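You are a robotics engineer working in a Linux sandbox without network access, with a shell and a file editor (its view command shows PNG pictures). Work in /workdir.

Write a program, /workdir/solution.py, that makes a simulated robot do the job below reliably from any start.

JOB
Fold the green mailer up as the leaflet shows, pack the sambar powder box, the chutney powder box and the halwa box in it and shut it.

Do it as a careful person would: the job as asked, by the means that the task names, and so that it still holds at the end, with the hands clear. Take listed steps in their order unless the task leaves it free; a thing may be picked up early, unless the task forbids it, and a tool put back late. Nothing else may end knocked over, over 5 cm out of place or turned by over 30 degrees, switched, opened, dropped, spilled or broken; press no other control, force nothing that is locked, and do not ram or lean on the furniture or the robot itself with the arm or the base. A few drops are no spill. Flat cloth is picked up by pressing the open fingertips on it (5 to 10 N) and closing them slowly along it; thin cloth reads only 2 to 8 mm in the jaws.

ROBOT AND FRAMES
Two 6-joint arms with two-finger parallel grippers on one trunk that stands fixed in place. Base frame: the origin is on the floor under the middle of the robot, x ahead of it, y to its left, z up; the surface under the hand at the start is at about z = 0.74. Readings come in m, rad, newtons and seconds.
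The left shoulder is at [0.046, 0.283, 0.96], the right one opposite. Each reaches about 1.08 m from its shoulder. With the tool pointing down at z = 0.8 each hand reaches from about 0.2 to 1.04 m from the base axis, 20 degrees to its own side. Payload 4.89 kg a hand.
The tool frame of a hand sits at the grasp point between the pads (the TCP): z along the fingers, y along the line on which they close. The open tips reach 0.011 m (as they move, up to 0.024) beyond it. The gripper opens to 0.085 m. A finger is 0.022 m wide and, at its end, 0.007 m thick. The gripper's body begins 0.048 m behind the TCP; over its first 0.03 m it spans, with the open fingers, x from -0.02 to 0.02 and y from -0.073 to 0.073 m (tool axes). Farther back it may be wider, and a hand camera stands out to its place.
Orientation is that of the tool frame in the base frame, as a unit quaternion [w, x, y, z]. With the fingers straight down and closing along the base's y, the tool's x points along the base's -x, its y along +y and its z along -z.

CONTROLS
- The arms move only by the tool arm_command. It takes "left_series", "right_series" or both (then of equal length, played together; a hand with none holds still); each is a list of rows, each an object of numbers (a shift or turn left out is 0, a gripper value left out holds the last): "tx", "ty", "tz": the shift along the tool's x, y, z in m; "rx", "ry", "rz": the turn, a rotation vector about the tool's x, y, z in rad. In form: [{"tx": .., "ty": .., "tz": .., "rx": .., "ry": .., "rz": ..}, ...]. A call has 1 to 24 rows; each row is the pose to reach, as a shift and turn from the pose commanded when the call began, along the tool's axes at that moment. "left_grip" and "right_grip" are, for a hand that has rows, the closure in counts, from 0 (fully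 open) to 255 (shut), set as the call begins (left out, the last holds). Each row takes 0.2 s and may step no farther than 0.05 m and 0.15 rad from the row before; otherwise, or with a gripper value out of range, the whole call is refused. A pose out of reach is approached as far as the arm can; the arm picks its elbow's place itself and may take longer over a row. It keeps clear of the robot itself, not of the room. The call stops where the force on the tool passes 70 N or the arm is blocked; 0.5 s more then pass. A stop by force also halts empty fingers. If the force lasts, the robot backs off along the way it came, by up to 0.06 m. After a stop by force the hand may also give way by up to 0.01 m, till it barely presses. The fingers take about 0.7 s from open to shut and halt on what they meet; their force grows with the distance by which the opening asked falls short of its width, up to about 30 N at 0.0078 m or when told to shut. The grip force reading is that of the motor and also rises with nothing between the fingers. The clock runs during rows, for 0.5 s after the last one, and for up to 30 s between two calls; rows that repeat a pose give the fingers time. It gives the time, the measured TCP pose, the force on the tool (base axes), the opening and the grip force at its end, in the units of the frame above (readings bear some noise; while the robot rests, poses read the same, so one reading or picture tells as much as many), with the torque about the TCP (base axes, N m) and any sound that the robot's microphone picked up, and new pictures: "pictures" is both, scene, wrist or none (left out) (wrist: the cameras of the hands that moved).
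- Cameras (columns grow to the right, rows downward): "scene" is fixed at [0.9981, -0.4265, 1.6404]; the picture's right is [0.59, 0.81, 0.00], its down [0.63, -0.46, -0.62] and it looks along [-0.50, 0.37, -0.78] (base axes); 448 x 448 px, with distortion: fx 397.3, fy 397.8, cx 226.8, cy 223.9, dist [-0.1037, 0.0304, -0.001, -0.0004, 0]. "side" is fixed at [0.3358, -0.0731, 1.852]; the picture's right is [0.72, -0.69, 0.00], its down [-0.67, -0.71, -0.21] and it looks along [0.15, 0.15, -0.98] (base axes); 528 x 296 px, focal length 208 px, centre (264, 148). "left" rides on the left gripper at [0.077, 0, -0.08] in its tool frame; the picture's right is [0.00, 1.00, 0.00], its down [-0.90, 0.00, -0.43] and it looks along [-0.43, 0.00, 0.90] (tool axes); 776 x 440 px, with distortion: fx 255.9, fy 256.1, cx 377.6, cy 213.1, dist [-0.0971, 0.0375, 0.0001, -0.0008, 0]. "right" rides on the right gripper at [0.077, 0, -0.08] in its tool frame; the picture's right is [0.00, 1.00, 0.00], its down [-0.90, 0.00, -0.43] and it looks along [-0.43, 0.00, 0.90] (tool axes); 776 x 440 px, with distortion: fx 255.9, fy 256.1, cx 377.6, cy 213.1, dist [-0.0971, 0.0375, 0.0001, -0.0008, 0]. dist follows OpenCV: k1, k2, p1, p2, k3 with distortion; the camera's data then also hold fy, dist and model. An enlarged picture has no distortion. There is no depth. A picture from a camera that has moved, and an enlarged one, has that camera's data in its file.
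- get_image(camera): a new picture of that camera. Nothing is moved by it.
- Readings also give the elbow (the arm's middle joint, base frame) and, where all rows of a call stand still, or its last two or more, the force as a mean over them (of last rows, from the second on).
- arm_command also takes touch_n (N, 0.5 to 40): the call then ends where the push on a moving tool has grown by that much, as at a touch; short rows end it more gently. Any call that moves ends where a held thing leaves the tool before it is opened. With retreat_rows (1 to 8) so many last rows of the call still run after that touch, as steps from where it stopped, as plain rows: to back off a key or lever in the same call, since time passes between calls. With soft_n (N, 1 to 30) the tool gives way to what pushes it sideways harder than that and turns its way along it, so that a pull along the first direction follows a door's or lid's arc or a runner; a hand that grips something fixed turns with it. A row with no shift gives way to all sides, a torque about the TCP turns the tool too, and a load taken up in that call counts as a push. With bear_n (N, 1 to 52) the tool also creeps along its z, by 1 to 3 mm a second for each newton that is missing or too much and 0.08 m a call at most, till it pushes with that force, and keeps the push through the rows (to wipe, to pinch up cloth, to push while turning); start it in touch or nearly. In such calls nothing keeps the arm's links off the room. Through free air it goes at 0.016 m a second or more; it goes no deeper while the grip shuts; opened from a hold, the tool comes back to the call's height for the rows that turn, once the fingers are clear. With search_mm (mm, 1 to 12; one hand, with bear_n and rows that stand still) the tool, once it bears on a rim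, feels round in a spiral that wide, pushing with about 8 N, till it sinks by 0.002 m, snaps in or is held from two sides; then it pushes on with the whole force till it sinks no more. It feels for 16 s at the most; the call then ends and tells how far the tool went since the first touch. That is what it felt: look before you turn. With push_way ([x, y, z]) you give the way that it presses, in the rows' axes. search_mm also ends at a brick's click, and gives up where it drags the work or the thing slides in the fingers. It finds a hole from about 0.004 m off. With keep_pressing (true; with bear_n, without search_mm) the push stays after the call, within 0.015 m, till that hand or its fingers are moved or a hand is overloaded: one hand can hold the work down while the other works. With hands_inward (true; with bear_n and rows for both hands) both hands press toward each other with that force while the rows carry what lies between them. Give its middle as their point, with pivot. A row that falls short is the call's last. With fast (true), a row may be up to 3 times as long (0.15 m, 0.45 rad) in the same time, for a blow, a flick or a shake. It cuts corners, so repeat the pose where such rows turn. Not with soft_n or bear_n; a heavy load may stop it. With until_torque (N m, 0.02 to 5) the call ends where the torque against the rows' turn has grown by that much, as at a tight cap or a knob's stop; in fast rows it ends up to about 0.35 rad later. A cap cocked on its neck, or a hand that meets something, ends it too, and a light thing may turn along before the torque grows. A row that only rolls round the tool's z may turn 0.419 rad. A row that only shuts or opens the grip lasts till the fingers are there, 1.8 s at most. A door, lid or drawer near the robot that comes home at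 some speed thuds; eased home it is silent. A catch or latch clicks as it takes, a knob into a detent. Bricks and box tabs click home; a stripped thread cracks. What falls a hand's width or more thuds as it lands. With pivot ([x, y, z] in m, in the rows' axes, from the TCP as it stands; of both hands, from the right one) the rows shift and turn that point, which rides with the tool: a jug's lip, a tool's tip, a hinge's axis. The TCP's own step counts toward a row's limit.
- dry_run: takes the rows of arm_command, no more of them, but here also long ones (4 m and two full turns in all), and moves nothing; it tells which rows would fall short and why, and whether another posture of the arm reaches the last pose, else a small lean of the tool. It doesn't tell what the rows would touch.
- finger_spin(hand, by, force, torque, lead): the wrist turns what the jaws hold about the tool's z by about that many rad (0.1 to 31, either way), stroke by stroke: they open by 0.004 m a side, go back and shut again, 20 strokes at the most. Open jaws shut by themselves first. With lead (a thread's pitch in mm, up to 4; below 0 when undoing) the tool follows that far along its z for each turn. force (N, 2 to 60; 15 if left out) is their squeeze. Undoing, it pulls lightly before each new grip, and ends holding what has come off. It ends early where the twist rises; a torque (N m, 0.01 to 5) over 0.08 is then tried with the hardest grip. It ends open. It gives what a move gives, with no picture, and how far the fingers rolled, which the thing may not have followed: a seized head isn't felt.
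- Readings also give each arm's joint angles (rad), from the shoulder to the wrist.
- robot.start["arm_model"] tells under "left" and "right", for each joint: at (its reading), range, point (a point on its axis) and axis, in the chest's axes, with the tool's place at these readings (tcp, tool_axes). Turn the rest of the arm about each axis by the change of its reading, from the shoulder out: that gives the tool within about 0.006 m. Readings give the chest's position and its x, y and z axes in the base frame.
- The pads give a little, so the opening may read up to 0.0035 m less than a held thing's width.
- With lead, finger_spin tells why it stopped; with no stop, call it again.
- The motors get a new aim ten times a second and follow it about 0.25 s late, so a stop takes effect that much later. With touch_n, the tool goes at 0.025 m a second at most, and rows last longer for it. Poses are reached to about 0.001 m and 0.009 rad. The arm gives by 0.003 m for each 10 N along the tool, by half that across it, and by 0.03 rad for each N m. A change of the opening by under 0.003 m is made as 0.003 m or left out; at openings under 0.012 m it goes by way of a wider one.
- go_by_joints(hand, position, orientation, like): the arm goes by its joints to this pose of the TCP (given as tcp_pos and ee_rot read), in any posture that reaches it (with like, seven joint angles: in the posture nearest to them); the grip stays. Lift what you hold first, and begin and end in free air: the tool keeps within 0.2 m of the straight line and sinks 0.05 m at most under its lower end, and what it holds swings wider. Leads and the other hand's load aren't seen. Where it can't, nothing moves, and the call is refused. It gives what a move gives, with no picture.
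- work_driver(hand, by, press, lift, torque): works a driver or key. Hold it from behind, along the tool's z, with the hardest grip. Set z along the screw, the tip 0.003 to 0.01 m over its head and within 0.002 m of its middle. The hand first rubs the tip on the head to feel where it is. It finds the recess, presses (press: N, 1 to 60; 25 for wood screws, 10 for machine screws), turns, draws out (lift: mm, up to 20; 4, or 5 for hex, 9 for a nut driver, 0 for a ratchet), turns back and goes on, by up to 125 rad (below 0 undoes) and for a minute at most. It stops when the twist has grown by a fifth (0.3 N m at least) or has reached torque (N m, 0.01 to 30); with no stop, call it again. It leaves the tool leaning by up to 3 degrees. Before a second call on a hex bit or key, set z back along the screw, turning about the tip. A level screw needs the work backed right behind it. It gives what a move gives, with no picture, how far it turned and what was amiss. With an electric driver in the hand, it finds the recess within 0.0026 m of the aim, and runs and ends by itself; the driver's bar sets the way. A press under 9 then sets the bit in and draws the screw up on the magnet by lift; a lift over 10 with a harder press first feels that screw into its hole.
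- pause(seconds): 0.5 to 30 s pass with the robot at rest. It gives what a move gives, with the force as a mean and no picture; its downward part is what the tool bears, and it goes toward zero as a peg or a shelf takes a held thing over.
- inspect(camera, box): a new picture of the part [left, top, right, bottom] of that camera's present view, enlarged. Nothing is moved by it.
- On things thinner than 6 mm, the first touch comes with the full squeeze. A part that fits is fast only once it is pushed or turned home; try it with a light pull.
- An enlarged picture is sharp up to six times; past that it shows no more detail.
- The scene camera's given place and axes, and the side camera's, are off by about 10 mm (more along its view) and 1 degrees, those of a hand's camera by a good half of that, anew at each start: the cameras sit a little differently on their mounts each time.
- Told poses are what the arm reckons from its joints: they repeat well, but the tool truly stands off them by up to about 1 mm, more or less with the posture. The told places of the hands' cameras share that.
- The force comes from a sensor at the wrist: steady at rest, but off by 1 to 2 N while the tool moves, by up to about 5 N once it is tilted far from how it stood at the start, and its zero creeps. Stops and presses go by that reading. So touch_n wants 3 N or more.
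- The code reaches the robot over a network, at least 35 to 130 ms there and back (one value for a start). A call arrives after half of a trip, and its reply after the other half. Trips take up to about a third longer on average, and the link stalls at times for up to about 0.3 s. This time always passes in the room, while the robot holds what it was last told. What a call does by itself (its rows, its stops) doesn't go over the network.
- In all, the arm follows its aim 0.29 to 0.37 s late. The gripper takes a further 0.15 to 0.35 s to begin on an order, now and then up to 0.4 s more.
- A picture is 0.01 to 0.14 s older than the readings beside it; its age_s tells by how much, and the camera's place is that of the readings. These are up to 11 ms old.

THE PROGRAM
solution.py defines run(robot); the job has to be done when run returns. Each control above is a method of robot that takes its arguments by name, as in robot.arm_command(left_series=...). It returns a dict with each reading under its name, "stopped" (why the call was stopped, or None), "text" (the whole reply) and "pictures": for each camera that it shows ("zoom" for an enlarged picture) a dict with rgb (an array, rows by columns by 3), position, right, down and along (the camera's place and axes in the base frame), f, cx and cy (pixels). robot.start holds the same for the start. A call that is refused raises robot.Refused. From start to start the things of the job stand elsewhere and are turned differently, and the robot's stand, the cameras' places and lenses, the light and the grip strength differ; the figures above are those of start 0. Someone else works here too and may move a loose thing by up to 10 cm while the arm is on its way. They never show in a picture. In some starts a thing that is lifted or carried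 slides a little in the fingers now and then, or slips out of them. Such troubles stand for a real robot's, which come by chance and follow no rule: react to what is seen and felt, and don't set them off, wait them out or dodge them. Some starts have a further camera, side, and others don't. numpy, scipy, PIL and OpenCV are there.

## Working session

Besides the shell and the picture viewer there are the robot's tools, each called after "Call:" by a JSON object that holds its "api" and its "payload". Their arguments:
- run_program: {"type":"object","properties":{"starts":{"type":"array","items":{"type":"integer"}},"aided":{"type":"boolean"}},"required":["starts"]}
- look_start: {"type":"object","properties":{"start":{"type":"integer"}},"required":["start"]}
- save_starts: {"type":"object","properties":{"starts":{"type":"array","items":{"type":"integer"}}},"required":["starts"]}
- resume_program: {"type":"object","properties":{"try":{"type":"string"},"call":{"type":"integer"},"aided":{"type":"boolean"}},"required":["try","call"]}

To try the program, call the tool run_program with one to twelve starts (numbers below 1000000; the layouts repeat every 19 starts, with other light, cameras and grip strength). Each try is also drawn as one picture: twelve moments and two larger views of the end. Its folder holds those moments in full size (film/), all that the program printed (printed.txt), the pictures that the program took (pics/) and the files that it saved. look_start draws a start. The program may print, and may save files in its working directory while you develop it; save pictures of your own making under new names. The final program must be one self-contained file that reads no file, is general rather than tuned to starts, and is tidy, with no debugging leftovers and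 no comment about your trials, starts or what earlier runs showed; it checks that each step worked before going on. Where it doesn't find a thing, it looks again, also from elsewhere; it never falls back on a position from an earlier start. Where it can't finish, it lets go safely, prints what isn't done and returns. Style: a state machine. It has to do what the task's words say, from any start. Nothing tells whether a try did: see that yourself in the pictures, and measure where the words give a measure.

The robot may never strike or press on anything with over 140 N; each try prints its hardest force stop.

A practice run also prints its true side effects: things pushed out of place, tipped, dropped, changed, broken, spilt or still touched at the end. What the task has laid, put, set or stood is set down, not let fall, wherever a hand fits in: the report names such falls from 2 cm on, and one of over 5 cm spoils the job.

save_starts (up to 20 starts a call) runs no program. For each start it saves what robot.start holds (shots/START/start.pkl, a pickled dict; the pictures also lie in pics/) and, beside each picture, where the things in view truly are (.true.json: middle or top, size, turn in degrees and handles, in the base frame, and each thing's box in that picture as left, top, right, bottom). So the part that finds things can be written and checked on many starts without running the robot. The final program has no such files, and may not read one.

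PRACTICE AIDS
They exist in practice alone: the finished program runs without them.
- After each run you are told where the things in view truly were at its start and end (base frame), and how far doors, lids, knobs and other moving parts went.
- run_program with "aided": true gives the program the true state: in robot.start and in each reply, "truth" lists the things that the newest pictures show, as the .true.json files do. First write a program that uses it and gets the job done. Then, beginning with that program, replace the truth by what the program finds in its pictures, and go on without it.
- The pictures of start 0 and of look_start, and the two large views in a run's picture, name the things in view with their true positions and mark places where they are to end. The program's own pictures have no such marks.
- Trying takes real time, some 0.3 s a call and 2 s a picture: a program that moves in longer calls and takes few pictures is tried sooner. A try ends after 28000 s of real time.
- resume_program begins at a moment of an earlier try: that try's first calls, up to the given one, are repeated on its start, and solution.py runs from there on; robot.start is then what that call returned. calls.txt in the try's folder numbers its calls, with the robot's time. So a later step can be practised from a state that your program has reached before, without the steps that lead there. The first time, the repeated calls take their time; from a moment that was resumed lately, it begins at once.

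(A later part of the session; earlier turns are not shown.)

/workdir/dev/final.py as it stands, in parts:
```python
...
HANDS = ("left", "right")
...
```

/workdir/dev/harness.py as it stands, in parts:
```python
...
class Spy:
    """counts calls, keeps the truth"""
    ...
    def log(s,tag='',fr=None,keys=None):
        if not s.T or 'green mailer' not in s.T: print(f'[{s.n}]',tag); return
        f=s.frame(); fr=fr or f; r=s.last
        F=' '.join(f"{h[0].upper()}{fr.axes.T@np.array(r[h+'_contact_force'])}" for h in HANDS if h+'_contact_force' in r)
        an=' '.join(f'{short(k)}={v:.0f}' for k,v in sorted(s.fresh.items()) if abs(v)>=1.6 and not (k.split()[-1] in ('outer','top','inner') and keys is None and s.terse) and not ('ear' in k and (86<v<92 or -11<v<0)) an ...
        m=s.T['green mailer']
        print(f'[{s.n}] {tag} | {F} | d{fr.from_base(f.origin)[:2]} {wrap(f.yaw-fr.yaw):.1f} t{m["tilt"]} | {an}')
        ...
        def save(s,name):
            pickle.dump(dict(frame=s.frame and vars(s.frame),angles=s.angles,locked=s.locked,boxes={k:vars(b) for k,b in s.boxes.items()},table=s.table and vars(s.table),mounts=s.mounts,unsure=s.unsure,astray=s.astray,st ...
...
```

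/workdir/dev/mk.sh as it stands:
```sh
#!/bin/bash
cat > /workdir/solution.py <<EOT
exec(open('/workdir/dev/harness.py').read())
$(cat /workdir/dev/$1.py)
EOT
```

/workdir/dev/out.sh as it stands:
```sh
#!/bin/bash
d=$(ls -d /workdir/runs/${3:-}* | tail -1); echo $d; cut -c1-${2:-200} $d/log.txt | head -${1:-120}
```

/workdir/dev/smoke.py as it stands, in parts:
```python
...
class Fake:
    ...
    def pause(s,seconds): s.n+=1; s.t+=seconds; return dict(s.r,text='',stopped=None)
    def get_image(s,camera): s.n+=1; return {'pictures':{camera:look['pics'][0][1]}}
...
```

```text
truly, at the start (base frame, m): green mailer middle [0.471, 0.149, 0.741], turned 165.0 degrees; sambar powder box middle [0.472, 0.345, 0.75], turned 138.0 degrees; green mailer inside top [0.47, 0.145, 0.743], turned 165.0 degrees; chutney powder box middle [0.641, 0.326, 0.75], turned -23.0 degrees; halwa box middle [0.325, -0.226, 0.75], turned 158.0 degrees; green mailer left lid wing middle [0.54, -0.059, 0.741], turned to 0.0 degrees (shut 90.0, open 0.0); green mailer front wall middle [0.495, 0.238, 0.741], turned to 0.0 degrees (shut 90.0, open 0.0); green mailer left back ear middle [0.575, 0.028, 0.741], turned to 0.0 degrees (shut 90.0, open 0.0); green mailer left front ear middle [0.622, 0.203, 0.741], turned to -0.0 degrees (shut 90.0, open 0.0); green mailer lid middle [0.424, -0.027, 0.741], turned to -0.0 degrees (shut 90.0, open 0.0); green mailer right front ear middle [0.367, 0.271, 0.741], turned to -0.0 degrees (shut 90.0, open 0.0); green mailer tuck flap middle [0.401, -0.111, 0.741], turned to -0.0 degrees (shut 90.0, open 0.0); green mailer back wall middle [0.447, 0.06, 0.741], turned to -0.0 degrees (shut 90.0, open 0.0); green mailer left outer wall middle [0.606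, 0.113, 0.741], turned to -0.0 degrees (shut 90.0, open 0.0); green mailer left wall top middle [0.64, 0.104, 0.741], turned to 0.0 degrees (shut 90.0, open 0.0); green mailer left inner wall middle [0.673, 0.095, 0.741], turned to 0.0 degrees (shut 90.0, open 0.0)
truly, at the end (base frame, m): green mailer middle [0.468, -0.001, 0.741], turned -91.0 degrees; sambar powder box middle [0.476, 0.058, 0.753], turned 174.0 degrees; green mailer inside top [0.472, -0.001, 0.743], turned -91.0 degrees; chutney powder box middle [0.474, -0.057, 0.753], turned 3.0 degrees; halwa box middle [0.471, -0.001, 0.753], turned 179.0 degrees; green mailer right wall top middle [0.465, -0.107, 0.804], turned to 93.1 degrees (shut 90.0, open 0.0); green mailer left wall top middle [0.471, 0.104, 0.804], turned to 93.3 degrees (shut 90.0, open 0.0); green mailer right front ear middle [0.431, -0.106, 0.772], turned to 89.5 degrees (shut 90.0, open 0.0); green mailer left front ear middle [0.437, 0.105, 0.772], turned to 89.5 degrees (shut 90.0, open 0.0); green mailer right lid wing middle [0.466, -0.096, 0.779], turned to 95.9 degrees (shut 90.0, open 0.0); green mailer left lid wing middle [0.471, 0.093, 0.779], turned to 95.2 degrees (shut 90.0, open 0.0); green mailer right outer wall middle [0.465, -0.11, 0.773], turned to 89.6 degrees (shut 90.0, open 0.0); green mailer right inner wall middle [0.465, -0.103, 0.773], turned to 86.2 degrees (shut 90.0, open 0.0); green mailer left outer wall middle [0.471, 0.107, 0.773], turned to 89.6 degrees (shut 90.0, open 0.0); green mailer lid middle [0.468, -0.001, 0.802], turned to 91.1 degrees (shut 90.0, open 0.0); green mailer left inner wall middle [0.471, 0.1, 0.773], turned to 86.0 degrees (shut 90.0, open 0.0)
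truly, parts that move: green mailer left lid wing turns from 90 (shut) to 0 (open) degrees: 0 at the start, 0 to 161.9 on the way, 95.2 at the end; green mailer front wall turns from 90 (shut) to 0 (open) degrees: 0 at the start, 0 to 145.6 on the way, 89.3 at the end; green mailer left back ear turns from 90 (shut) to 0 (open) degrees: 0 at the start, -28.2 to 152.6 on the way, 89.5 at the end; green mailer left front ear turns from 90 (shut) to 0 (open) degrees: -0 at the start, -25.4 to 151.7 on the way, 89.5 at the end; green mailer lid turns from 90 (shut) to 0 (open) degrees: -0 at the start, -0.6 to 91.1 on the way, 91.1 at the end; green mailer right front ear turns from 90 (shut) to 0 (open) degrees: -0 at the start, -25.4 to 150.9 on the way, 89.5 at the end; green mailer tuck flap turns from 90 (shut) to 0 (open) degrees: -0 at the start, -0.1 to 111.9 on the way, 88.5 at the end; green mailer back wall turns from 90 (shut) to 0 (open) degrees: -0 at the start, -0 to 148.3 on the way, 91.1 at the end
The mailer is folded, packed and shut.

start 308: the program ran to its end; ended at 768 s after 408 calls; force stops 0; side effects: none; picture: runs/072_start308/film.png
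truly, at the start (base frame, m): green mailer middle [0.522, 0.135, 0.741], turned -136.0 degrees; sambar powder box middle [0.401, 0.419, 0.75], turned 109.0 degrees; green mailer inside top [0.525, 0.132, 0.743], turned -136.0 degrees; chutney powder box middle [0.7, 0.496, 0.75], turned -141.0 degrees; halwa box middle [0.462, -0.2, 0.75], turned 127.0 degrees; green mailer right lid wing middle [0.564, -0.08, 0.741], turned to 0.0 degrees (shut 90.0, open 0.0); green mailer right back ear middle [0.491, -0.022, 0.741], turned to 0.0 degrees (shut 90.0, open 0.0); green mailer lid middle [0.65, 0.005, 0.741], turned to -0.0 degrees (shut 90.0, open 0.0); green mailer back wall middle [0.586, 0.069, 0.741], turned to -0.0 degrees (shut 90.0, open 0.0); green mailer tuck flap middle [0.71, -0.057, 0.741], turned to -0.0 degrees (shut 90.0, open 0.0); green mailer right outer wall middle [0.422, 0.037, 0.741], turned to -0.0 degrees (shut 90.0, open 0.0); green mailer right wall top middle [0.397, 0.013, 0.741], turned to -0.0 degrees (shut 90.0, open 0.0); green mailer right inner wall middle [0.373, -0.011, 0.741], turned to 0.0 degrees (shut 90.0, open 0.0); green mailer left front ear middle [0.553, 0.292, 0.741], turned to -0.0 degrees (shut 90.0, open 0.0); green mailer left lid wing middle [0.736, 0.088, 0.741], turned to 0.0 degrees (shut 90.0, open 0.0); green mailer left back ear middle [0.68, 0.163, 0.741], turned to 0.0 degrees (shut 90.0, open 0.0)
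truly, at the end (base frame, m): green mailer middle [0.47, 0.001, 0.741], turned -91.0 degrees; sambar powder box middle [0.474, 0.059, 0.753], turned 177.0 degrees; green mailer inside top [0.474, 0.001, 0.743], turned -91.0 degrees; chutney powder box middle [0.475, -0.056, 0.753], turned -178.0 degrees; halwa box middle [0.474, 0.001, 0.753], turned 179.0 degrees; green mailer right wall top middle [0.469, -0.104, 0.804], turned to 90.7 degrees (shut 90.0, open 0.0); green mailer left wall top middle [0.471, 0.106, 0.804], turned to 93.8 degrees (shut 90.0, open 0.0); green mailer right front ear middle [0.435, -0.104, 0.772], turned to 89.5 degrees (shut 90.0, open 0.0); green mailer left front ear middle [0.437, 0.107, 0.772], turned to 89.5 degrees (shut 90.0, open 0.0); green mailer right lid wing middle [0.469, -0.094, 0.779], turned to 96.0 degrees (shut 90.0, open 0.0); green mailer left lid wing middle [0.472, 0.096, 0.779], turned to 95.9 degrees (shut 90.0, open 0.0); green mailer right outer wall middle [0.469, -0.108, 0.773], turned to 89.6 degrees (shut 90.0, open 0.0); green mailer right inner wall middle [0.469, -0.1, 0.773], turned to 88.6 degrees (shut 90.0, open 0.0); green mailer left outer wall middle [0.471, 0.11, 0.773], turned to 89.6 degrees (shut 90.0, open 0.0); green mailer left inner wall middle [0.471, 0.102, 0.773], turned to 85.5 degrees (shut 90.0, open 0.0); green mailer lid middle [0.47, 0.001, 0.802], turned to 91.1 degrees (shut 90.0, open 0.0)
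truly, parts that move: green mailer right lid wing turns from 90 (shut) to 0 (open) degrees: 0 at the start, -0.1 to 163 on the way, 96 at the end; green mailer right back ear turns from 90 (shut) to 0 (open) degrees: 0 at the start, -12.5 to 148.7 on the way, 89.5 at the end; green mailer lid turns from 90 (shut) to 0 (open) degrees: -0 at the start, -1.5 to 91.1 on the way, 91.1 at the end; green mailer back wall turns from 90 (shut) to 0 (open) degrees: -0 at the start, -0.1 to 148.6 on the way, 91.2 at the end; green mailer tuck flap turns from 90 (shut) to 0 (open) degrees: -0 at the start, -0 to 111.3 on the way, 88.5 at the end; green mailer right outer wall turns from 90 (shut) to 0 (open) degrees: -0 at the start, -0 to 90.4 on the way, 89.6 at the end; green mailer right wall top turns from 90 (shut) to 0 (open) degrees: -0 at the start, -0.1 to 94.7 on the way, 90.7 at the end; green mailer right inner wall turns from 90 (shut) to 0 (open) degrees: 0 at the start, 0 to 111.6 on the way, 88.6 at the end
The mailer is folded, packed and shut.

start 309: the program ran to its end; ended at 777 s after 409 calls; force stops 0; side effects: none; picture: runs/072_start309/film.png
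truly, at the start (base frame, m): green mailer middle [0.387, 0.007, 0.741], turned -92.0 degrees; sambar powder box middle [0.532, 0.44, 0.75], turned 75.0 degrees; green mailer inside top [0.391, 0.007, 0.743], turned -92.0 degrees; chutney powder box middle [0.54, 0.324, 0.75], turned 85.0 degrees; halwa box middle [0.378, -0.364, 0.75], turned -172.0 degrees; green mailer right lid wing middle [0.565, -0.121, 0.741], turned to 0.0 degrees (shut 90.0, open 0.0); green mailer right back ear middle [0.472, -0.128, 0.741], turned to 0.0 degrees (shut 90.0, open 0.0); green mailer left lid wing middle [0.575, 0.12, 0.741], turned to 0.0 degrees (shut 90.0, open 0.0); green mailer right wall top middle [0.38, -0.168, 0.741], turned to 0.0 degrees (shut 90.0, open 0.0); green mailer right inner wall middle [0.379, -0.202, 0.741], turned to 0.0 degrees (shut 90.0, open 0.0); green mailer right outer wall middle [0.381, -0.133, 0.741], turned to -0.0 degrees (shut 90.0, open 0.0); green mailer left inner wall middle [0.395, 0.216, 0.741], turned to 0.0 degrees (shut 90.0, open 0.0); green mailer left back ear middle [0.483, 0.135, 0.741], turned to 0.0 degrees (shut 90.0, open 0.0); green mailer lid middle [0.569, 0.0, 0.741], turned to -0.0 degrees (shut 90.0, open 0.0); green mailer back wall middle [0.479, 0.003, 0.741], turned to -0.0 degrees (shut 90.0, open 0.0); green mailer left wall top middle [0.394, 0.182, 0.741], turned to 0.0 degrees (shut 90.0, open 0.0)
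truly, at the end (base frame, m): green mailer middle [0.463, 0.0, 0.741], turned -90.0 degrees; sambar powder box middle [0.472, 0.057, 0.753], turned 174.0 degrees; green mailer inside top [0.467, 0.0, 0.743], turned -90.0 degrees; halwa box middle [0.465, 0.0, 0.753], turned 179.0 degrees; green mailer right wall top middle [0.462, -0.105, 0.804], turned to 93.0 degrees (shut 90.0, open 0.0); green mailer left wall top middle [0.464, 0.105, 0.804], turned to 93.2 degrees (shut 90.0, open 0.0); green mailer right front ear middle [0.428, -0.105, 0.772], turned to 89.5 degrees (shut 90.0, open 0.0); green mailer right lid wing middle [0.462, -0.095, 0.779], turned to 94.5 degrees (shut 90.0, open 0.0); green mailer left front ear middle [0.43, 0.105, 0.772], turned to 89.5 degrees (shut 90.0, open 0.0); green mailer left lid wing middle [0.464, 0.095, 0.779], turned to 95.8 degrees (shut 90.0, open 0.0); green mailer right outer wall middle [0.462, -0.109, 0.773], turned to 89.6 degrees (shut 90.0, open 0.0); green mailer right inner wall middle [0.462, -0.101, 0.773], turned to 86.3 degrees (shut 90.0, open 0.0); green mailer left outer wall middle [0.464, 0.108, 0.773], turned to 89.6 degrees (shut 90.0, open 0.0); green mailer lid middle [0.463, 0.0, 0.802], turned to 90.8 degrees (shut 90.0, open 0.0); green mailer left inner wall middle [0.464, 0.101, 0.773], turned to 86.1 degrees (shut 90.0, open 0.0); green mailer right back ear middle [0.495, -0.105, 0.771], turned to 89.5 degrees (shut 90.0, open 0.0)
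truly, parts that move: green mailer right lid wing turns from 90 (shut) to 0 (open) degrees: 0 at the start, 0 to 160.6 on the way, 94.5 at the end; green mailer right back ear turns from 90 (shut) to 0 (open) degrees: 0 at the start, -11.9 to 148.9 on the way, 89.5 at the end; green mailer left lid wing turns from 90 (shut) to 0 (open) degrees: 0 at the start, 0 to 162.9 on the way, 95.8 at the end; green mailer right wall top turns from 90 (shut) to 0 (open) degrees: 0 at the start, -0.1 to 94.8 on the way, 93 at the end; green mailer right inner wall turns from 90 (shut) to 0 (open) degrees: 0 at the start, 0 to 110.8 on the way, 86.3 at the end; green mailer right outer wall turns from 90 (shut) to 0 (open) degrees: -0 at the start, -0 to 90.3 on the way, 89.6 at the end; green mailer left inner wall turns from 90 (shut) to 0 (open) degrees: 0 at the start, 0 to 109.5 on the way, 86.1 at the end; green mailer left back ear turns from 90 (shut) to 0 (open) degrees: 0 at the start, -27.9 to 149.4 on the way, 89.5 at the end
The mailer is folded, packed and shut.

start 310: the program ran to its end; ended at 766 s after 433 calls; force stops 0; side effects: none; picture: runs/072_start310/film.png
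truly, at the start (base frame, m): green mailer middle [0.487, 0.069, 0.741], turned -173.0 degrees; sambar powder box middle [0.415, 0.256, 0.75], turned 151.0 degrees; green mailer inside top [0.488, 0.065, 0.743], turned -173.0 degrees; chutney powder box middle [0.417, 0.399, 0.75], turned -63.0 degrees; halwa box middle [0.337, -0.437, 0.75], turned 161.0 degrees; green mailer left front ear middle [0.608, 0.174, 0.741], turned to -0.0 degrees (shut 90.0, open 0.0); green mailer tuck flap middle [0.518, -0.199, 0.741], turned to -0.0 degrees (shut 90.0, open 0.0); green mailer lid middle [0.508, -0.112, 0.741], turned to -0.0 degrees (shut 90.0, open 0.0); green mailer front wall middle [0.477, 0.16, 0.741], turned to 0.0 degrees (shut 90.0, open 0.0); green mailer left lid wing middle [0.628, -0.1, 0.741], turned to 0.0 degrees (shut 90.0, open 0.0); green mailer back wall middle [0.498, -0.023, 0.741], turned to -0.0 degrees (shut 90.0, open 0.0); green mailer right lid wing middle [0.388, -0.127, 0.741], turned to 0.0 degrees (shut 90.0, open 0.0); green mailer left outer wall middle [0.626, 0.085, 0.741], turned to -0.0 degrees (shut 90.0, open 0.0); green mailer left wall top middle [0.661, 0.089, 0.741], turned to 0.0 degrees (shut 90.0, open 0.0); green mailer left back ear middle [0.629, -0.006, 0.741], turned to 0.0 degrees (shut 90.0, open 0.0); green mailer left inner wall middle [0.695, 0.093, 0.741], turned to 0.0 degrees (shut 90.0, open 0.0)
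truly, at the end (base frame, m): green mailer middle [0.47, 0.001, 0.741], turned -90.0 degrees; sambar powder box middle [0.475, 0.058, 0.753], turned 176.0 degrees; green mailer inside top [0.474, 0.001, 0.743], turned -90.0 degrees; chutney powder box middle [0.474, -0.056, 0.753], turned 2.0 degrees; halwa box middle [0.472, 0.0, 0.753], turned -179.0 degrees; green mailer left wall top middle [0.469, 0.106, 0.804], turned to 93.2 degrees (shut 90.0, open 0.0); green mailer right wall top middle [0.47, -0.104, 0.804], turned to 92.7 degrees (shut 90.0, open 0.0); green mailer right front ear middle [0.436, -0.104, 0.772], turned to 89.5 degrees (shut 90.0, open 0.0); green mailer left front ear middle [0.436, 0.106, 0.772], turned to 89.5 degrees (shut 90.0, open 0.0); green mailer left lid wing middle [0.47, 0.095, 0.779], turned to 96.7 degrees (shut 90.0, open 0.0); green mailer right lid wing middle [0.471, -0.094, 0.779], turned to 95.5 degrees (shut 90.0, open 0.0); green mailer left outer wall middle [0.469, 0.11, 0.773], turned to 89.6 degrees (shut 90.0, open 0.0); green mailer right outer wall middle [0.47, -0.107, 0.773], turned to 89.6 degrees (shut 90.0, open 0.0); green mailer left inner wall middle [0.469, 0.103, 0.773], turned to 86.1 degrees (shut 90.0, open 0.0); green mailer right inner wall middle [0.47, -0.1, 0.773], turned to 86.6 degrees (shut 90.0, open 0.0); green mailer lid middle [0.47, 0.001, 0.802], turned to 91.2 degrees (shut 90.0, open 0.0)
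truly, parts that move: green mailer left front ear turns from 90 (shut) to 0 (open) degrees: -0 at the start, -24.8 to 151.1 on the way, 89.5 at the end; green mailer tuck flap turns from 90 (shut) to 0 (open) degrees: -0 at the start, -0 to 109.9 on the way, 88.4 at the end; green mailer lid turns from 90 (shut) to 0 (open) degrees: -0 at the start, -3.1 to 91.2 on the way, 91.2 at the end; green mailer front wall turns from 90 (shut) to 0 (open) degrees: 0 at the start, 0 to 145.4 on the way, 89.3 at the end; green mailer left lid wing turns from 90 (shut) to 0 (open) degrees: 0 at the start, 0 to 164.2 on the way, 96.7 at the end; green mailer back wall turns from 90 (shut) to 0 (open) degrees: -0 at the start, -0.1 to 148.2 on the way, 91 at the end; green mailer right lid wing turns from 90 (shut) to 0 (open) degrees: 0 at the start, 0 to 162.6 on the way, 95.5 at the end; green mailer left outer wall turns from 90 (shut) to 0 (open) degrees: -0 at the start, -0.1 to 90.3 on the way, 89.6 at the end
The mailer is folded, packed and shut.
```

```bash
cd /workdir; ls runs/072_start306/pics | grep png | tr '\n' ' '; echo; ls runs/072_start306/film; python - <<'E'
L=[l.split() for l in open('runs/072_start306/calls.txt')]
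print(' '.join(f"{l[0]}:{l[1]}{l[3][0]}" for l in L[:340] if len(l)>3))
E
```

```text
000_left.png 000_right.png 000_scene.png 000_side.png 003_left.png 004_right.png 008_left.png 009_right.png 013_left.png 014_right.png 018_right.png 022_right.png 034_left.png 035_right.png 038_right.png 043_left.png 048_left.png 059_left.png 060_right.png 063_left.png 068_left.png 073_left.png 084_left.png 085_right.png 088_left.png 099_left.png 100_right.png 109_left.png 110_right.png 118_left.png 119_right.png 128_left.png 139_left.png 140_right.png 149_left.png 157_left.png 168_left.png 169_right.png 179_left.png 180_right.png 188_right.png 198_left.png 199_right.png 207_right.png 221_left.png 222_right.png 229_right.png 244_left.png 245_right.png 251_left.png 266_left.png 267_right.png 273_right.png 285_right.png 327_left.png 328_right.png 334_left.png 343_left.png 391_left.png 392_right.png 400_left.png 477_left.png 478_right.png 484_left.png 572_left.png 573_right.png 579_left.png 664_left.png 665_right.png 672_left.png 757_left.png 758_right.png 764_left.png 849_left.png 850_right.png 856_left.png 
00_0s.png
01_38s.png
02_95s.png
03_149s.png
04_244s.png
05_341s.png
06_535s.png
07_734s.png
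08_906s.png
09_1060s.png
10_1305s.png
11_1483s.png
1:2.1a 2:3.1p 3:3.2g 4:3.3g 5:6.8a 6:7.8p 7:7.9g 8:8.0g 9:11.7a 10:12.7p 11:12.8g 12:12.8g 13:19.5a 14:20.5p 15:20.6g 16:21.6a 17:23.1a 18:24.2p 19:24.2g 20:26.6a 21:28.5a 22:29.4a 23:30.8a 24:32.2a 25:33.1a 26:37.2a 27:38.3p 28:38.3g 29:38.4g 30:40.8a 31:41.9p 32:41.9g 33:44.8a 34:48.5a 35:49.6p 36:49.6g 37:50.6a 38:52.2a 39:53.2p 40:53.3g 41:55.4a 42:58.5a 43:59.4a 44:60.8a 45:62.2a 46:63.1a 47:66.4a 48:67.5p 49:67.5g 50:67.6g 51:70.0a 52:71.1p 53:71.1g 54:74.0a 55:76.3a 56:77.4p 57:77.5g 58:78.5a 59:80.0a 60:81.1p 61:81.1g 62:83.2a 63:87.1a 64:88.0a 65:89.4a 66:90.7a 67:91.6a 68:95.1a 69:96.1p 70:96.2g 71:96.3g 72:98.5a 73:99.5p 74:99.6g 75:102.3a 76:106.6a 77:112.2a 78:115.5a 79:117.0a 80:119.9a 81:121.0p 82:121.0g 83:121.1g 84:125.5a 85:131.0a 86:133.9a 87:135.4a 88:138.2a 89:139.3p 90:139.3g 91:139.4g 92:143.8a 93:149.3a 94:151.2a 95:152.7a 96:155.6a 97:156.6p 98:156.7g 99:156.8g 100:162.3a 101:163.4a 102:164.6a 103:165.5a 104:166.4a 105:167.3a 106:168.3p 107:168.4g 108:172.9a 109:174.8a 110:176.3a 111:177.8a 112:178.7a 113:180.2a 114:185.5a 115:186.5p 116:186.6g 117:186.7g 118:192.4a 119:193.5a 120:194.7a 121:195.6a 122:196.5a 123:197.4a 124:198.4p 125:198.5g 126:203.0a 127:204.7a 128:208.0a 129:209.1a 130:212.2a 131:213.2p 132:213.3g 133:219.0a 134:220.7a 135:223.0a 136:229.6p 137:231.6a 138:233.2a 139:238.6a 140:239.6p 141:239.7g 142:239.7g 143:242.7a 144:244.3a 145:245.3p 146:246.4a 147:247.9a 148:249.2a 149:251.9a 150:252.9p 151:253.0g 152:253.0g 153:256.4a 154:257.7a 155:258.6a 156:259.5a 157:260.4a 158:261.4p 159:261.5g 160:267.0a 161:268.9a 162:270.6a 163:273.7a 164:274.8a 165:276.3a 166:281.4a 167:282.4p 168:282.5g 169:282.6g 170:285.9a 171:287.1a 172:288.0a 173:288.9a 174:289.8a 175:290.8p 176:290.9g 177:296.4a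 178:301.3a 179:302.4a 180:305.3a 181:311.9p 182:314.1a 183:317.8a 184:319.1a 185:320.0a 186:322.6a 187:323.6p 188:323.7g 189:323.7g 190:327.1a 191:328.6a 192:329.7p 193:331.1a 194:332.2a 195:333.3p 196:333.4g 197:339.0a 198:341.2a 199:347.8p 200:350.1a 201:355.6a 202:356.7a 203:363.2p 204:365.3a 205:366.6a 206:367.7a 207:371.0a 208:372.0p 209:372.1g 210:372.2g 211:376.3a 212:377.8a 213:378.9p 214:379.8a 215:380.8p 216:380.9g 217:386.5a 218:388.8a 219:395.4p 220:397.6a 221:403.1a 222:404.2a 223:410.8p 224:412.9a 225:414.2a 226:415.4a 227:418.7a 228:419.8p 229:419.9g 230:419.9g 231:423.9a 232:425.6a 233:426.7p 234:427.6a 235:428.6p 236:428.7g 237:432.5a 238:439.1p 239:440.7a 240:443.6a 241:444.9a 242:446.0a 243:447.7a 244:449.4a 245:450.9a 246:451.9p 247:452.0g 248:454.7a 249:456.4a 250:457.7a 251:460.2a 252:462.5a 253:464.4a 254:465.9a 255:466.9p 256:468.3a 257:469.4p 258:470.6a 259:471.7p 260:473.4a 261:474.3a 262:476.2a 263:478.7a 264:481.0a 265:482.9a 266:484.6a 267:486.2a 268:488.1a 269:490.6a 270:493.7a 271:495.6a 272:497.1a 273:498.2p 274:499.4a 275:500.5p 276:502.2a 277:504.9a 278:506.6a 279:507.7p 280:509.4a 281:510.5a 282:511.8a 283:513.1a 284:516.0a 285:517.0p 286:517.1g 287:517.1g 288:520.0a 289:521.5a 290:522.6p 291:523.5a 292:524.5p 293:524.6g 294:527.4a 295:528.7a 296:529.8a 297:531.5a 298:533.2a 299:534.9a 300:535.9p 301:536.0g 302:538.7a 303:540.4a 304:541.7a 305:544.2a 306:546.5a 307:548.4a 308:549.5a 309:550.3a 310:552.2a 311:554.7a 312:557.7a 313:559.6a 314:560.6a 315:562.5a 316:564.3a 317:566.9a 318:569.8a 319:571.7a 320:573.4a 321:574.3a 322:576.8a 323:578.7a 324:581.0a 325:582.8a 326:583.9a 327:584.8a 328:586.7a 329:588.6a 330:590.9a 331:592.8a 332:593.8a 333:594.7a 334:597.2a 335:599.1a 336:601.4a 337:603.3a 338:604.4a 339:605.3a 340:607.0a
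```

View /workdir/runs/072_start306/film.png

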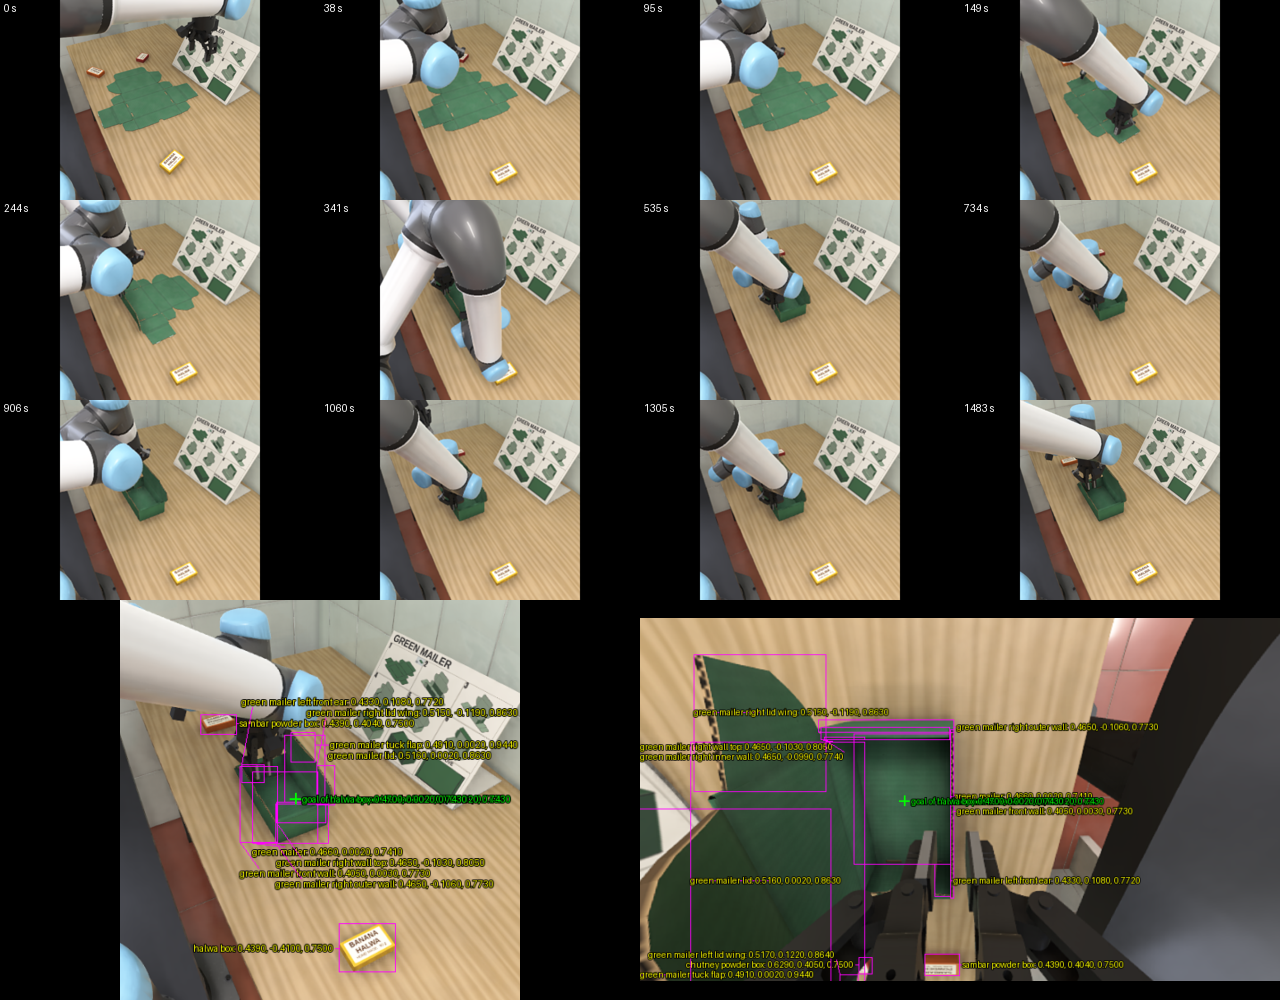

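```bash
cd /workdir && cat > dev/peek.py <<'E'
@guarded
def run(robot):
    print(robot.start['text'][:1500]); print(robot.start['stopped'])
    R=Spy(robot,0); R.terse=False; r=R.pause(seconds=1.0)
    R.get_image(camera='scene'); R.get_image(camera='right'); R.log('peek')
    R.get_image(camera='left'); R.log('peek')
    for h in HANDS: print(h,r[h+'_tcp_pos'],r[h+'_contact_force'],r[h+'_finger_gap'],r[h+'_grip_force'])
E
bash dev/mk.sh peek
python - <<'E'
from PIL import Image
d='/workdir/runs/072_start306/pics/'
fs=[d+n for n in ('343_left.png','391_left.png','392_right.png','477_left.png')]
W,H=776,440
s=Image.new('RGB',(2*W,2*H))
for i,f in enumerate(fs):
    im=Image.open(f).convert('RGB'); s.paste(im,((i%2)*W,(i//2)*H))
s.save('/workdir/dev/v.png')
E
```

```text
(no output)
```

View /workdir/dev/v.png

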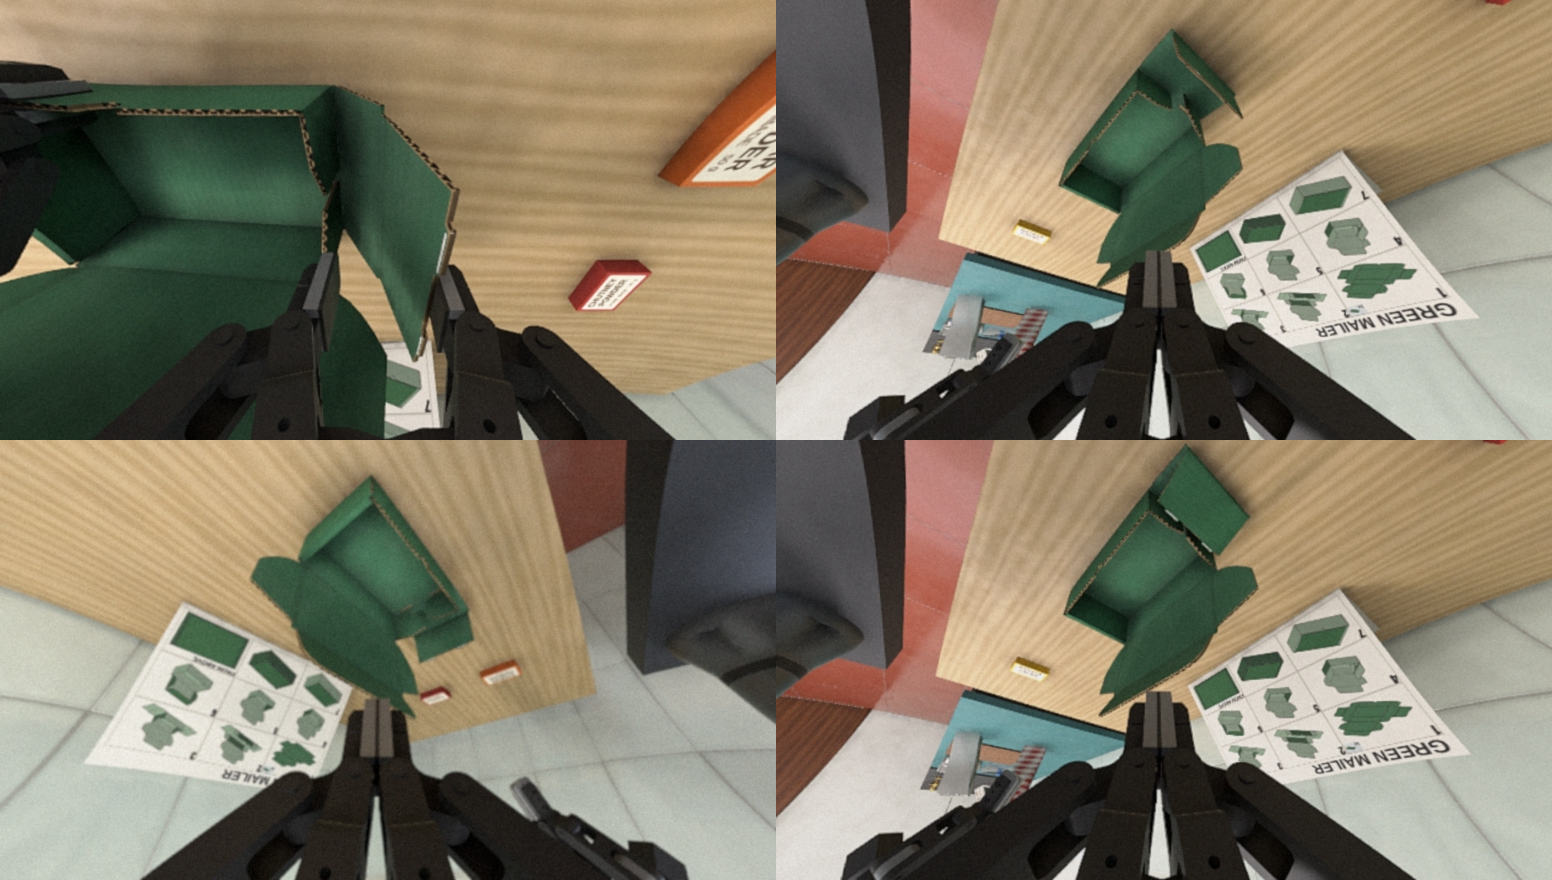

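Call:
{"api": "resume_program", "payload": {"try": "072_start306", "call": 307, "aided": true}}

```text
start 306: the program ran to its end; ended at 550 s after 4 calls; force stops 1, the hardest at 70 N; side effects: parcel front is still touched; parcel left back ear is still touched; parcel left inner is still touched; parcel left front ear is still touched; picture: runs/073_start306/film.png
truly, at the start (base frame, m): green mailer middle [0.497, -0.027, 0.741], turned -2.0 degrees; sambar powder box middle [0.336, 0.333, 0.75], turned -56.0 degrees; green mailer inside top [0.497, -0.023, 0.743], turned -2.0 degrees; chutney powder box middle [0.631, 0.344, 0.75], turned -142.0 degrees; halwa box middle [0.428, -0.35, 0.75], turned 19.0 degrees; green mailer right front ear middle [0.626, -0.122, 0.741], turned to -0.0 degrees (shut 90.0, open 0.0); green mailer tuck flap middle [0.507, 0.243, 0.741], turned to -0.0 degrees (shut 90.0, open 0.0); green mailer lid middle [0.504, 0.156, 0.741], turned to -0.0 degrees (shut 90.0, open 0.0); green mailer right outer wall middle [0.637, -0.031, 0.741], turned to -0.0 degrees (shut 90.0, open 0.0); green mailer right wall top middle [0.672, -0.033, 0.741], turned to 0.0 degrees (shut 90.0, open 0.0); green mailer front wall middle [0.494, -0.118, 0.741], turned to 0.0 degrees (shut 90.0, open 0.0); green mailer right inner wall middle [0.706, -0.034, 0.741], turned to 0.0 degrees (shut 90.0, open 0.0); green mailer left lid wing middle [0.383, 0.161, 0.741], turned to 0.0 degrees (shut 90.0, open 0.0); green mailer right lid wing middle [0.624, 0.152, 0.741], turned to 0.0 degrees (shut 90.0, open 0.0); green mailer back wall middle [0.5, 0.066, 0.741], turned to -0.0 degrees (shut 90.0, open 0.0); leaflet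 middle [0.878, 0.008, 0.873], turned -83.0 degrees
truly, at the end (base frame, m): green mailer middle [0.466, -0.027, 0.746], turned -90.0 degrees; sambar powder box middle [0.439, 0.404, 0.75], turned 0.0 degrees; green mailer inside top [0.47, -0.027, 0.748], turned -90.0 degrees; chutney powder box middle [0.629, 0.405, 0.75], turned 180.0 degrees; halwa box middle [0.439, -0.41, 0.75], turned 0.0 degrees; green mailer left inner wall middle [0.465, 0.131, 0.784], turned to -55.6 degrees (shut 90.0, open 0.0); green mailer left back ear middle [0.504, 0.092, 0.775], turned to 61.1 degrees (shut 90.0, open 0.0); green mailer left outer wall middle [0.466, 0.113, 0.747], turned to 9.7 degrees (shut 90.0, open 0.0); green mailer left wall top middle [0.466, 0.141, 0.753], turned to 150.8 degrees (shut 90.0, open 0.0); green mailer front wall middle [0.405, -0.025, 0.776], turned to 91.3 degrees (shut 90.0, open 0.0); green mailer left front ear middle [0.433, 0.081, 0.772], turned to 86.8 degrees (shut 90.0, open 0.0); green mailer right front ear middle [0.432, -0.131, 0.778], turned to 89.5 degrees (shut 90.0, open 0.0); green mailer right inner wall middle [0.465, -0.127, 0.781], turned to 87.7 degrees (shut 90.0, open 0.0); green mailer right wall top middle [0.464, -0.13, 0.812], turned to 91.6 degrees (shut 90.0, open 0.0); green mailer right outer wall middle [0.465, -0.134, 0.781], turned to 89.6 degrees (shut 90.0, open 0.0); green mailer left lid wing middle [0.519, 0.097, 0.866], turned to -1.4 degrees (shut 90.0, open 0.0)
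truly, parts that move: green mailer right front ear turns from 90 (shut) to 0 (open) degrees: -0 at the start, -23.6 to 153 on the way, 89.5 at the end; green mailer tuck flap turns from 90 (shut) to 0 (open) degrees: -0 at the start, -0 to 53.8 on the way, 22.9 at the end; green mailer lid turns from 90 (shut) to 0 (open) degrees: -0 at the start, -0.1 to 19.8 on the way, 10.1 at the end; green mailer right outer wall turns from 90 (shut) to 0 (open) degrees: -0 at the start, -0 to 90.3 on the way, 89.6 at the end; green mailer right wall top turns from 90 (shut) to 0 (open) degrees: 0 at the start, -0.2 to 94.2 on the way, 91.6 at the end; green mailer front wall turns from 90 (shut) to 0 (open) degrees: 0 at the start, 0 to 145 on the way, 91.3 at the end; green mailer right inner wall turns from 90 (shut) to 0 (open) degrees: 0 at the start, 0 to 111.3 on the way, 87.7 at the end; green mailer left lid wing turns from 90 (shut) to 0 (open) degrees: 0 at the start, -1.4 to 1.2 on the way, -1.4 at the end
```

```bash
cd /workdir && bash dev/out.sh 45 200
```

```text
/workdir/runs/073_start306
time: 548.4
left_tcp_pos: [0.4815, 0.115, 0.7787]
left_ee_rot: [0.301, -0.003, 0.954, 0.007]
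left_contact_force: [21.3, 32.0, 29.4]
left_ft_torque: [0.17, 2.46, 0.11]
left_finger_gap: 0.0468
left_grip_force: 22.7
left_joint angles: [0.503, 0.6, 0.0, 2.36, 3.505, 1.864, 0.426]
left_elbow: [0.2669, 0.298, 1.3111]
right_tcp_pos: [0.4056, -0.0602, 0.798]
right_ee_rot: [-0.006, -0.704, 0.71, -0.006]
right_contact_force: [-14.3, -23.1, 8.9]
right_ft_torque: [-0.32, -0.19, 0.1]
right_finger_gap: 0.0031
right_grip_force: 18.4
right_joint angles: [0.539, 0.365, 0.0, 2.143, 2.501, 1.583, -1.023]
right_elbow: [0.1871, -0.3361, 1.3569]
left joints allow a turn about the tool's z of: [3.491, -2.618]
chest position: [-0.0004, -0.0, 0.96]
chest axes: [[1.0, 0.0, 0.0004], [0.0, 1.0, 0.0], [-0.0004, 0.0, 1.0]]
stops so far: 1, the hardest at 70 N
None
[3] peek | L[-31.5  20.8  29.3] R[ 23.8 -14.7   8.8] | d[0. 0.] 0.0 t2 | front=91 LBE=61 LI=-56 LO=10 LT=151 RI=88 RO=90 RT=92
[4] peek | L[-31.5  20.8  29.3] R[ 23.8 -14.7   8.8] | d[0. 0.] 0.0 t2 | front=91 LBE=61 LI=-56 LO=10 LT=151 RI=88 RO=90 RT=92
left [0.4812, 0.1149, 0.7786] [20.9, 31.4, 29.3] 0.0468 22.8
right [0.4055, -0.0605, 0.798] [-14.8, -23.7, 8.8] 0.0031 18.3
```

```bash
cd /workdir && cp dev/good_072.py solution.py && wc -l solution.py src/*.py && ls dev runs | tail -60
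```

```text
  1639 solution.py
    18 src/00_head.py
   163 src/10_geometry.py
   133 src/20_arms.py
   360 src/30_seeing.py
   196 src/40_hands.py
   301 src/50_folding.py
   184 src/60_packing.py
   105 src/70_closing.py
   195 src/80_job.py
  3294 total
054_start102
054_start103
054_start104
054_start105
054_start106
054_start107
054_start108
055_start101
055_start102
055_start107
056_start101
057_start101
058_start101
059_start100
059_start101
059_start103
059_start107
059_start96
060_start103
061_start103
062_start209
062_start210
062_start211
062_start212
062_start213
062_start214
062_start215
062_start216
062_start217
062_start218
063_start219
063_start220
063_start221
063_start222
063_start223
063_start224
063_start225
063_start226
063_start227
064_start223
065_start223
066_start223
067_start223
068_start103
069_start103
070_start103
071_start103
072_start223
072_start300
072_start301
072_start302
072_start303
072_start304
072_start305
072_start306
072_start307
072_start308
072_start309
072_start310
073_start306
```

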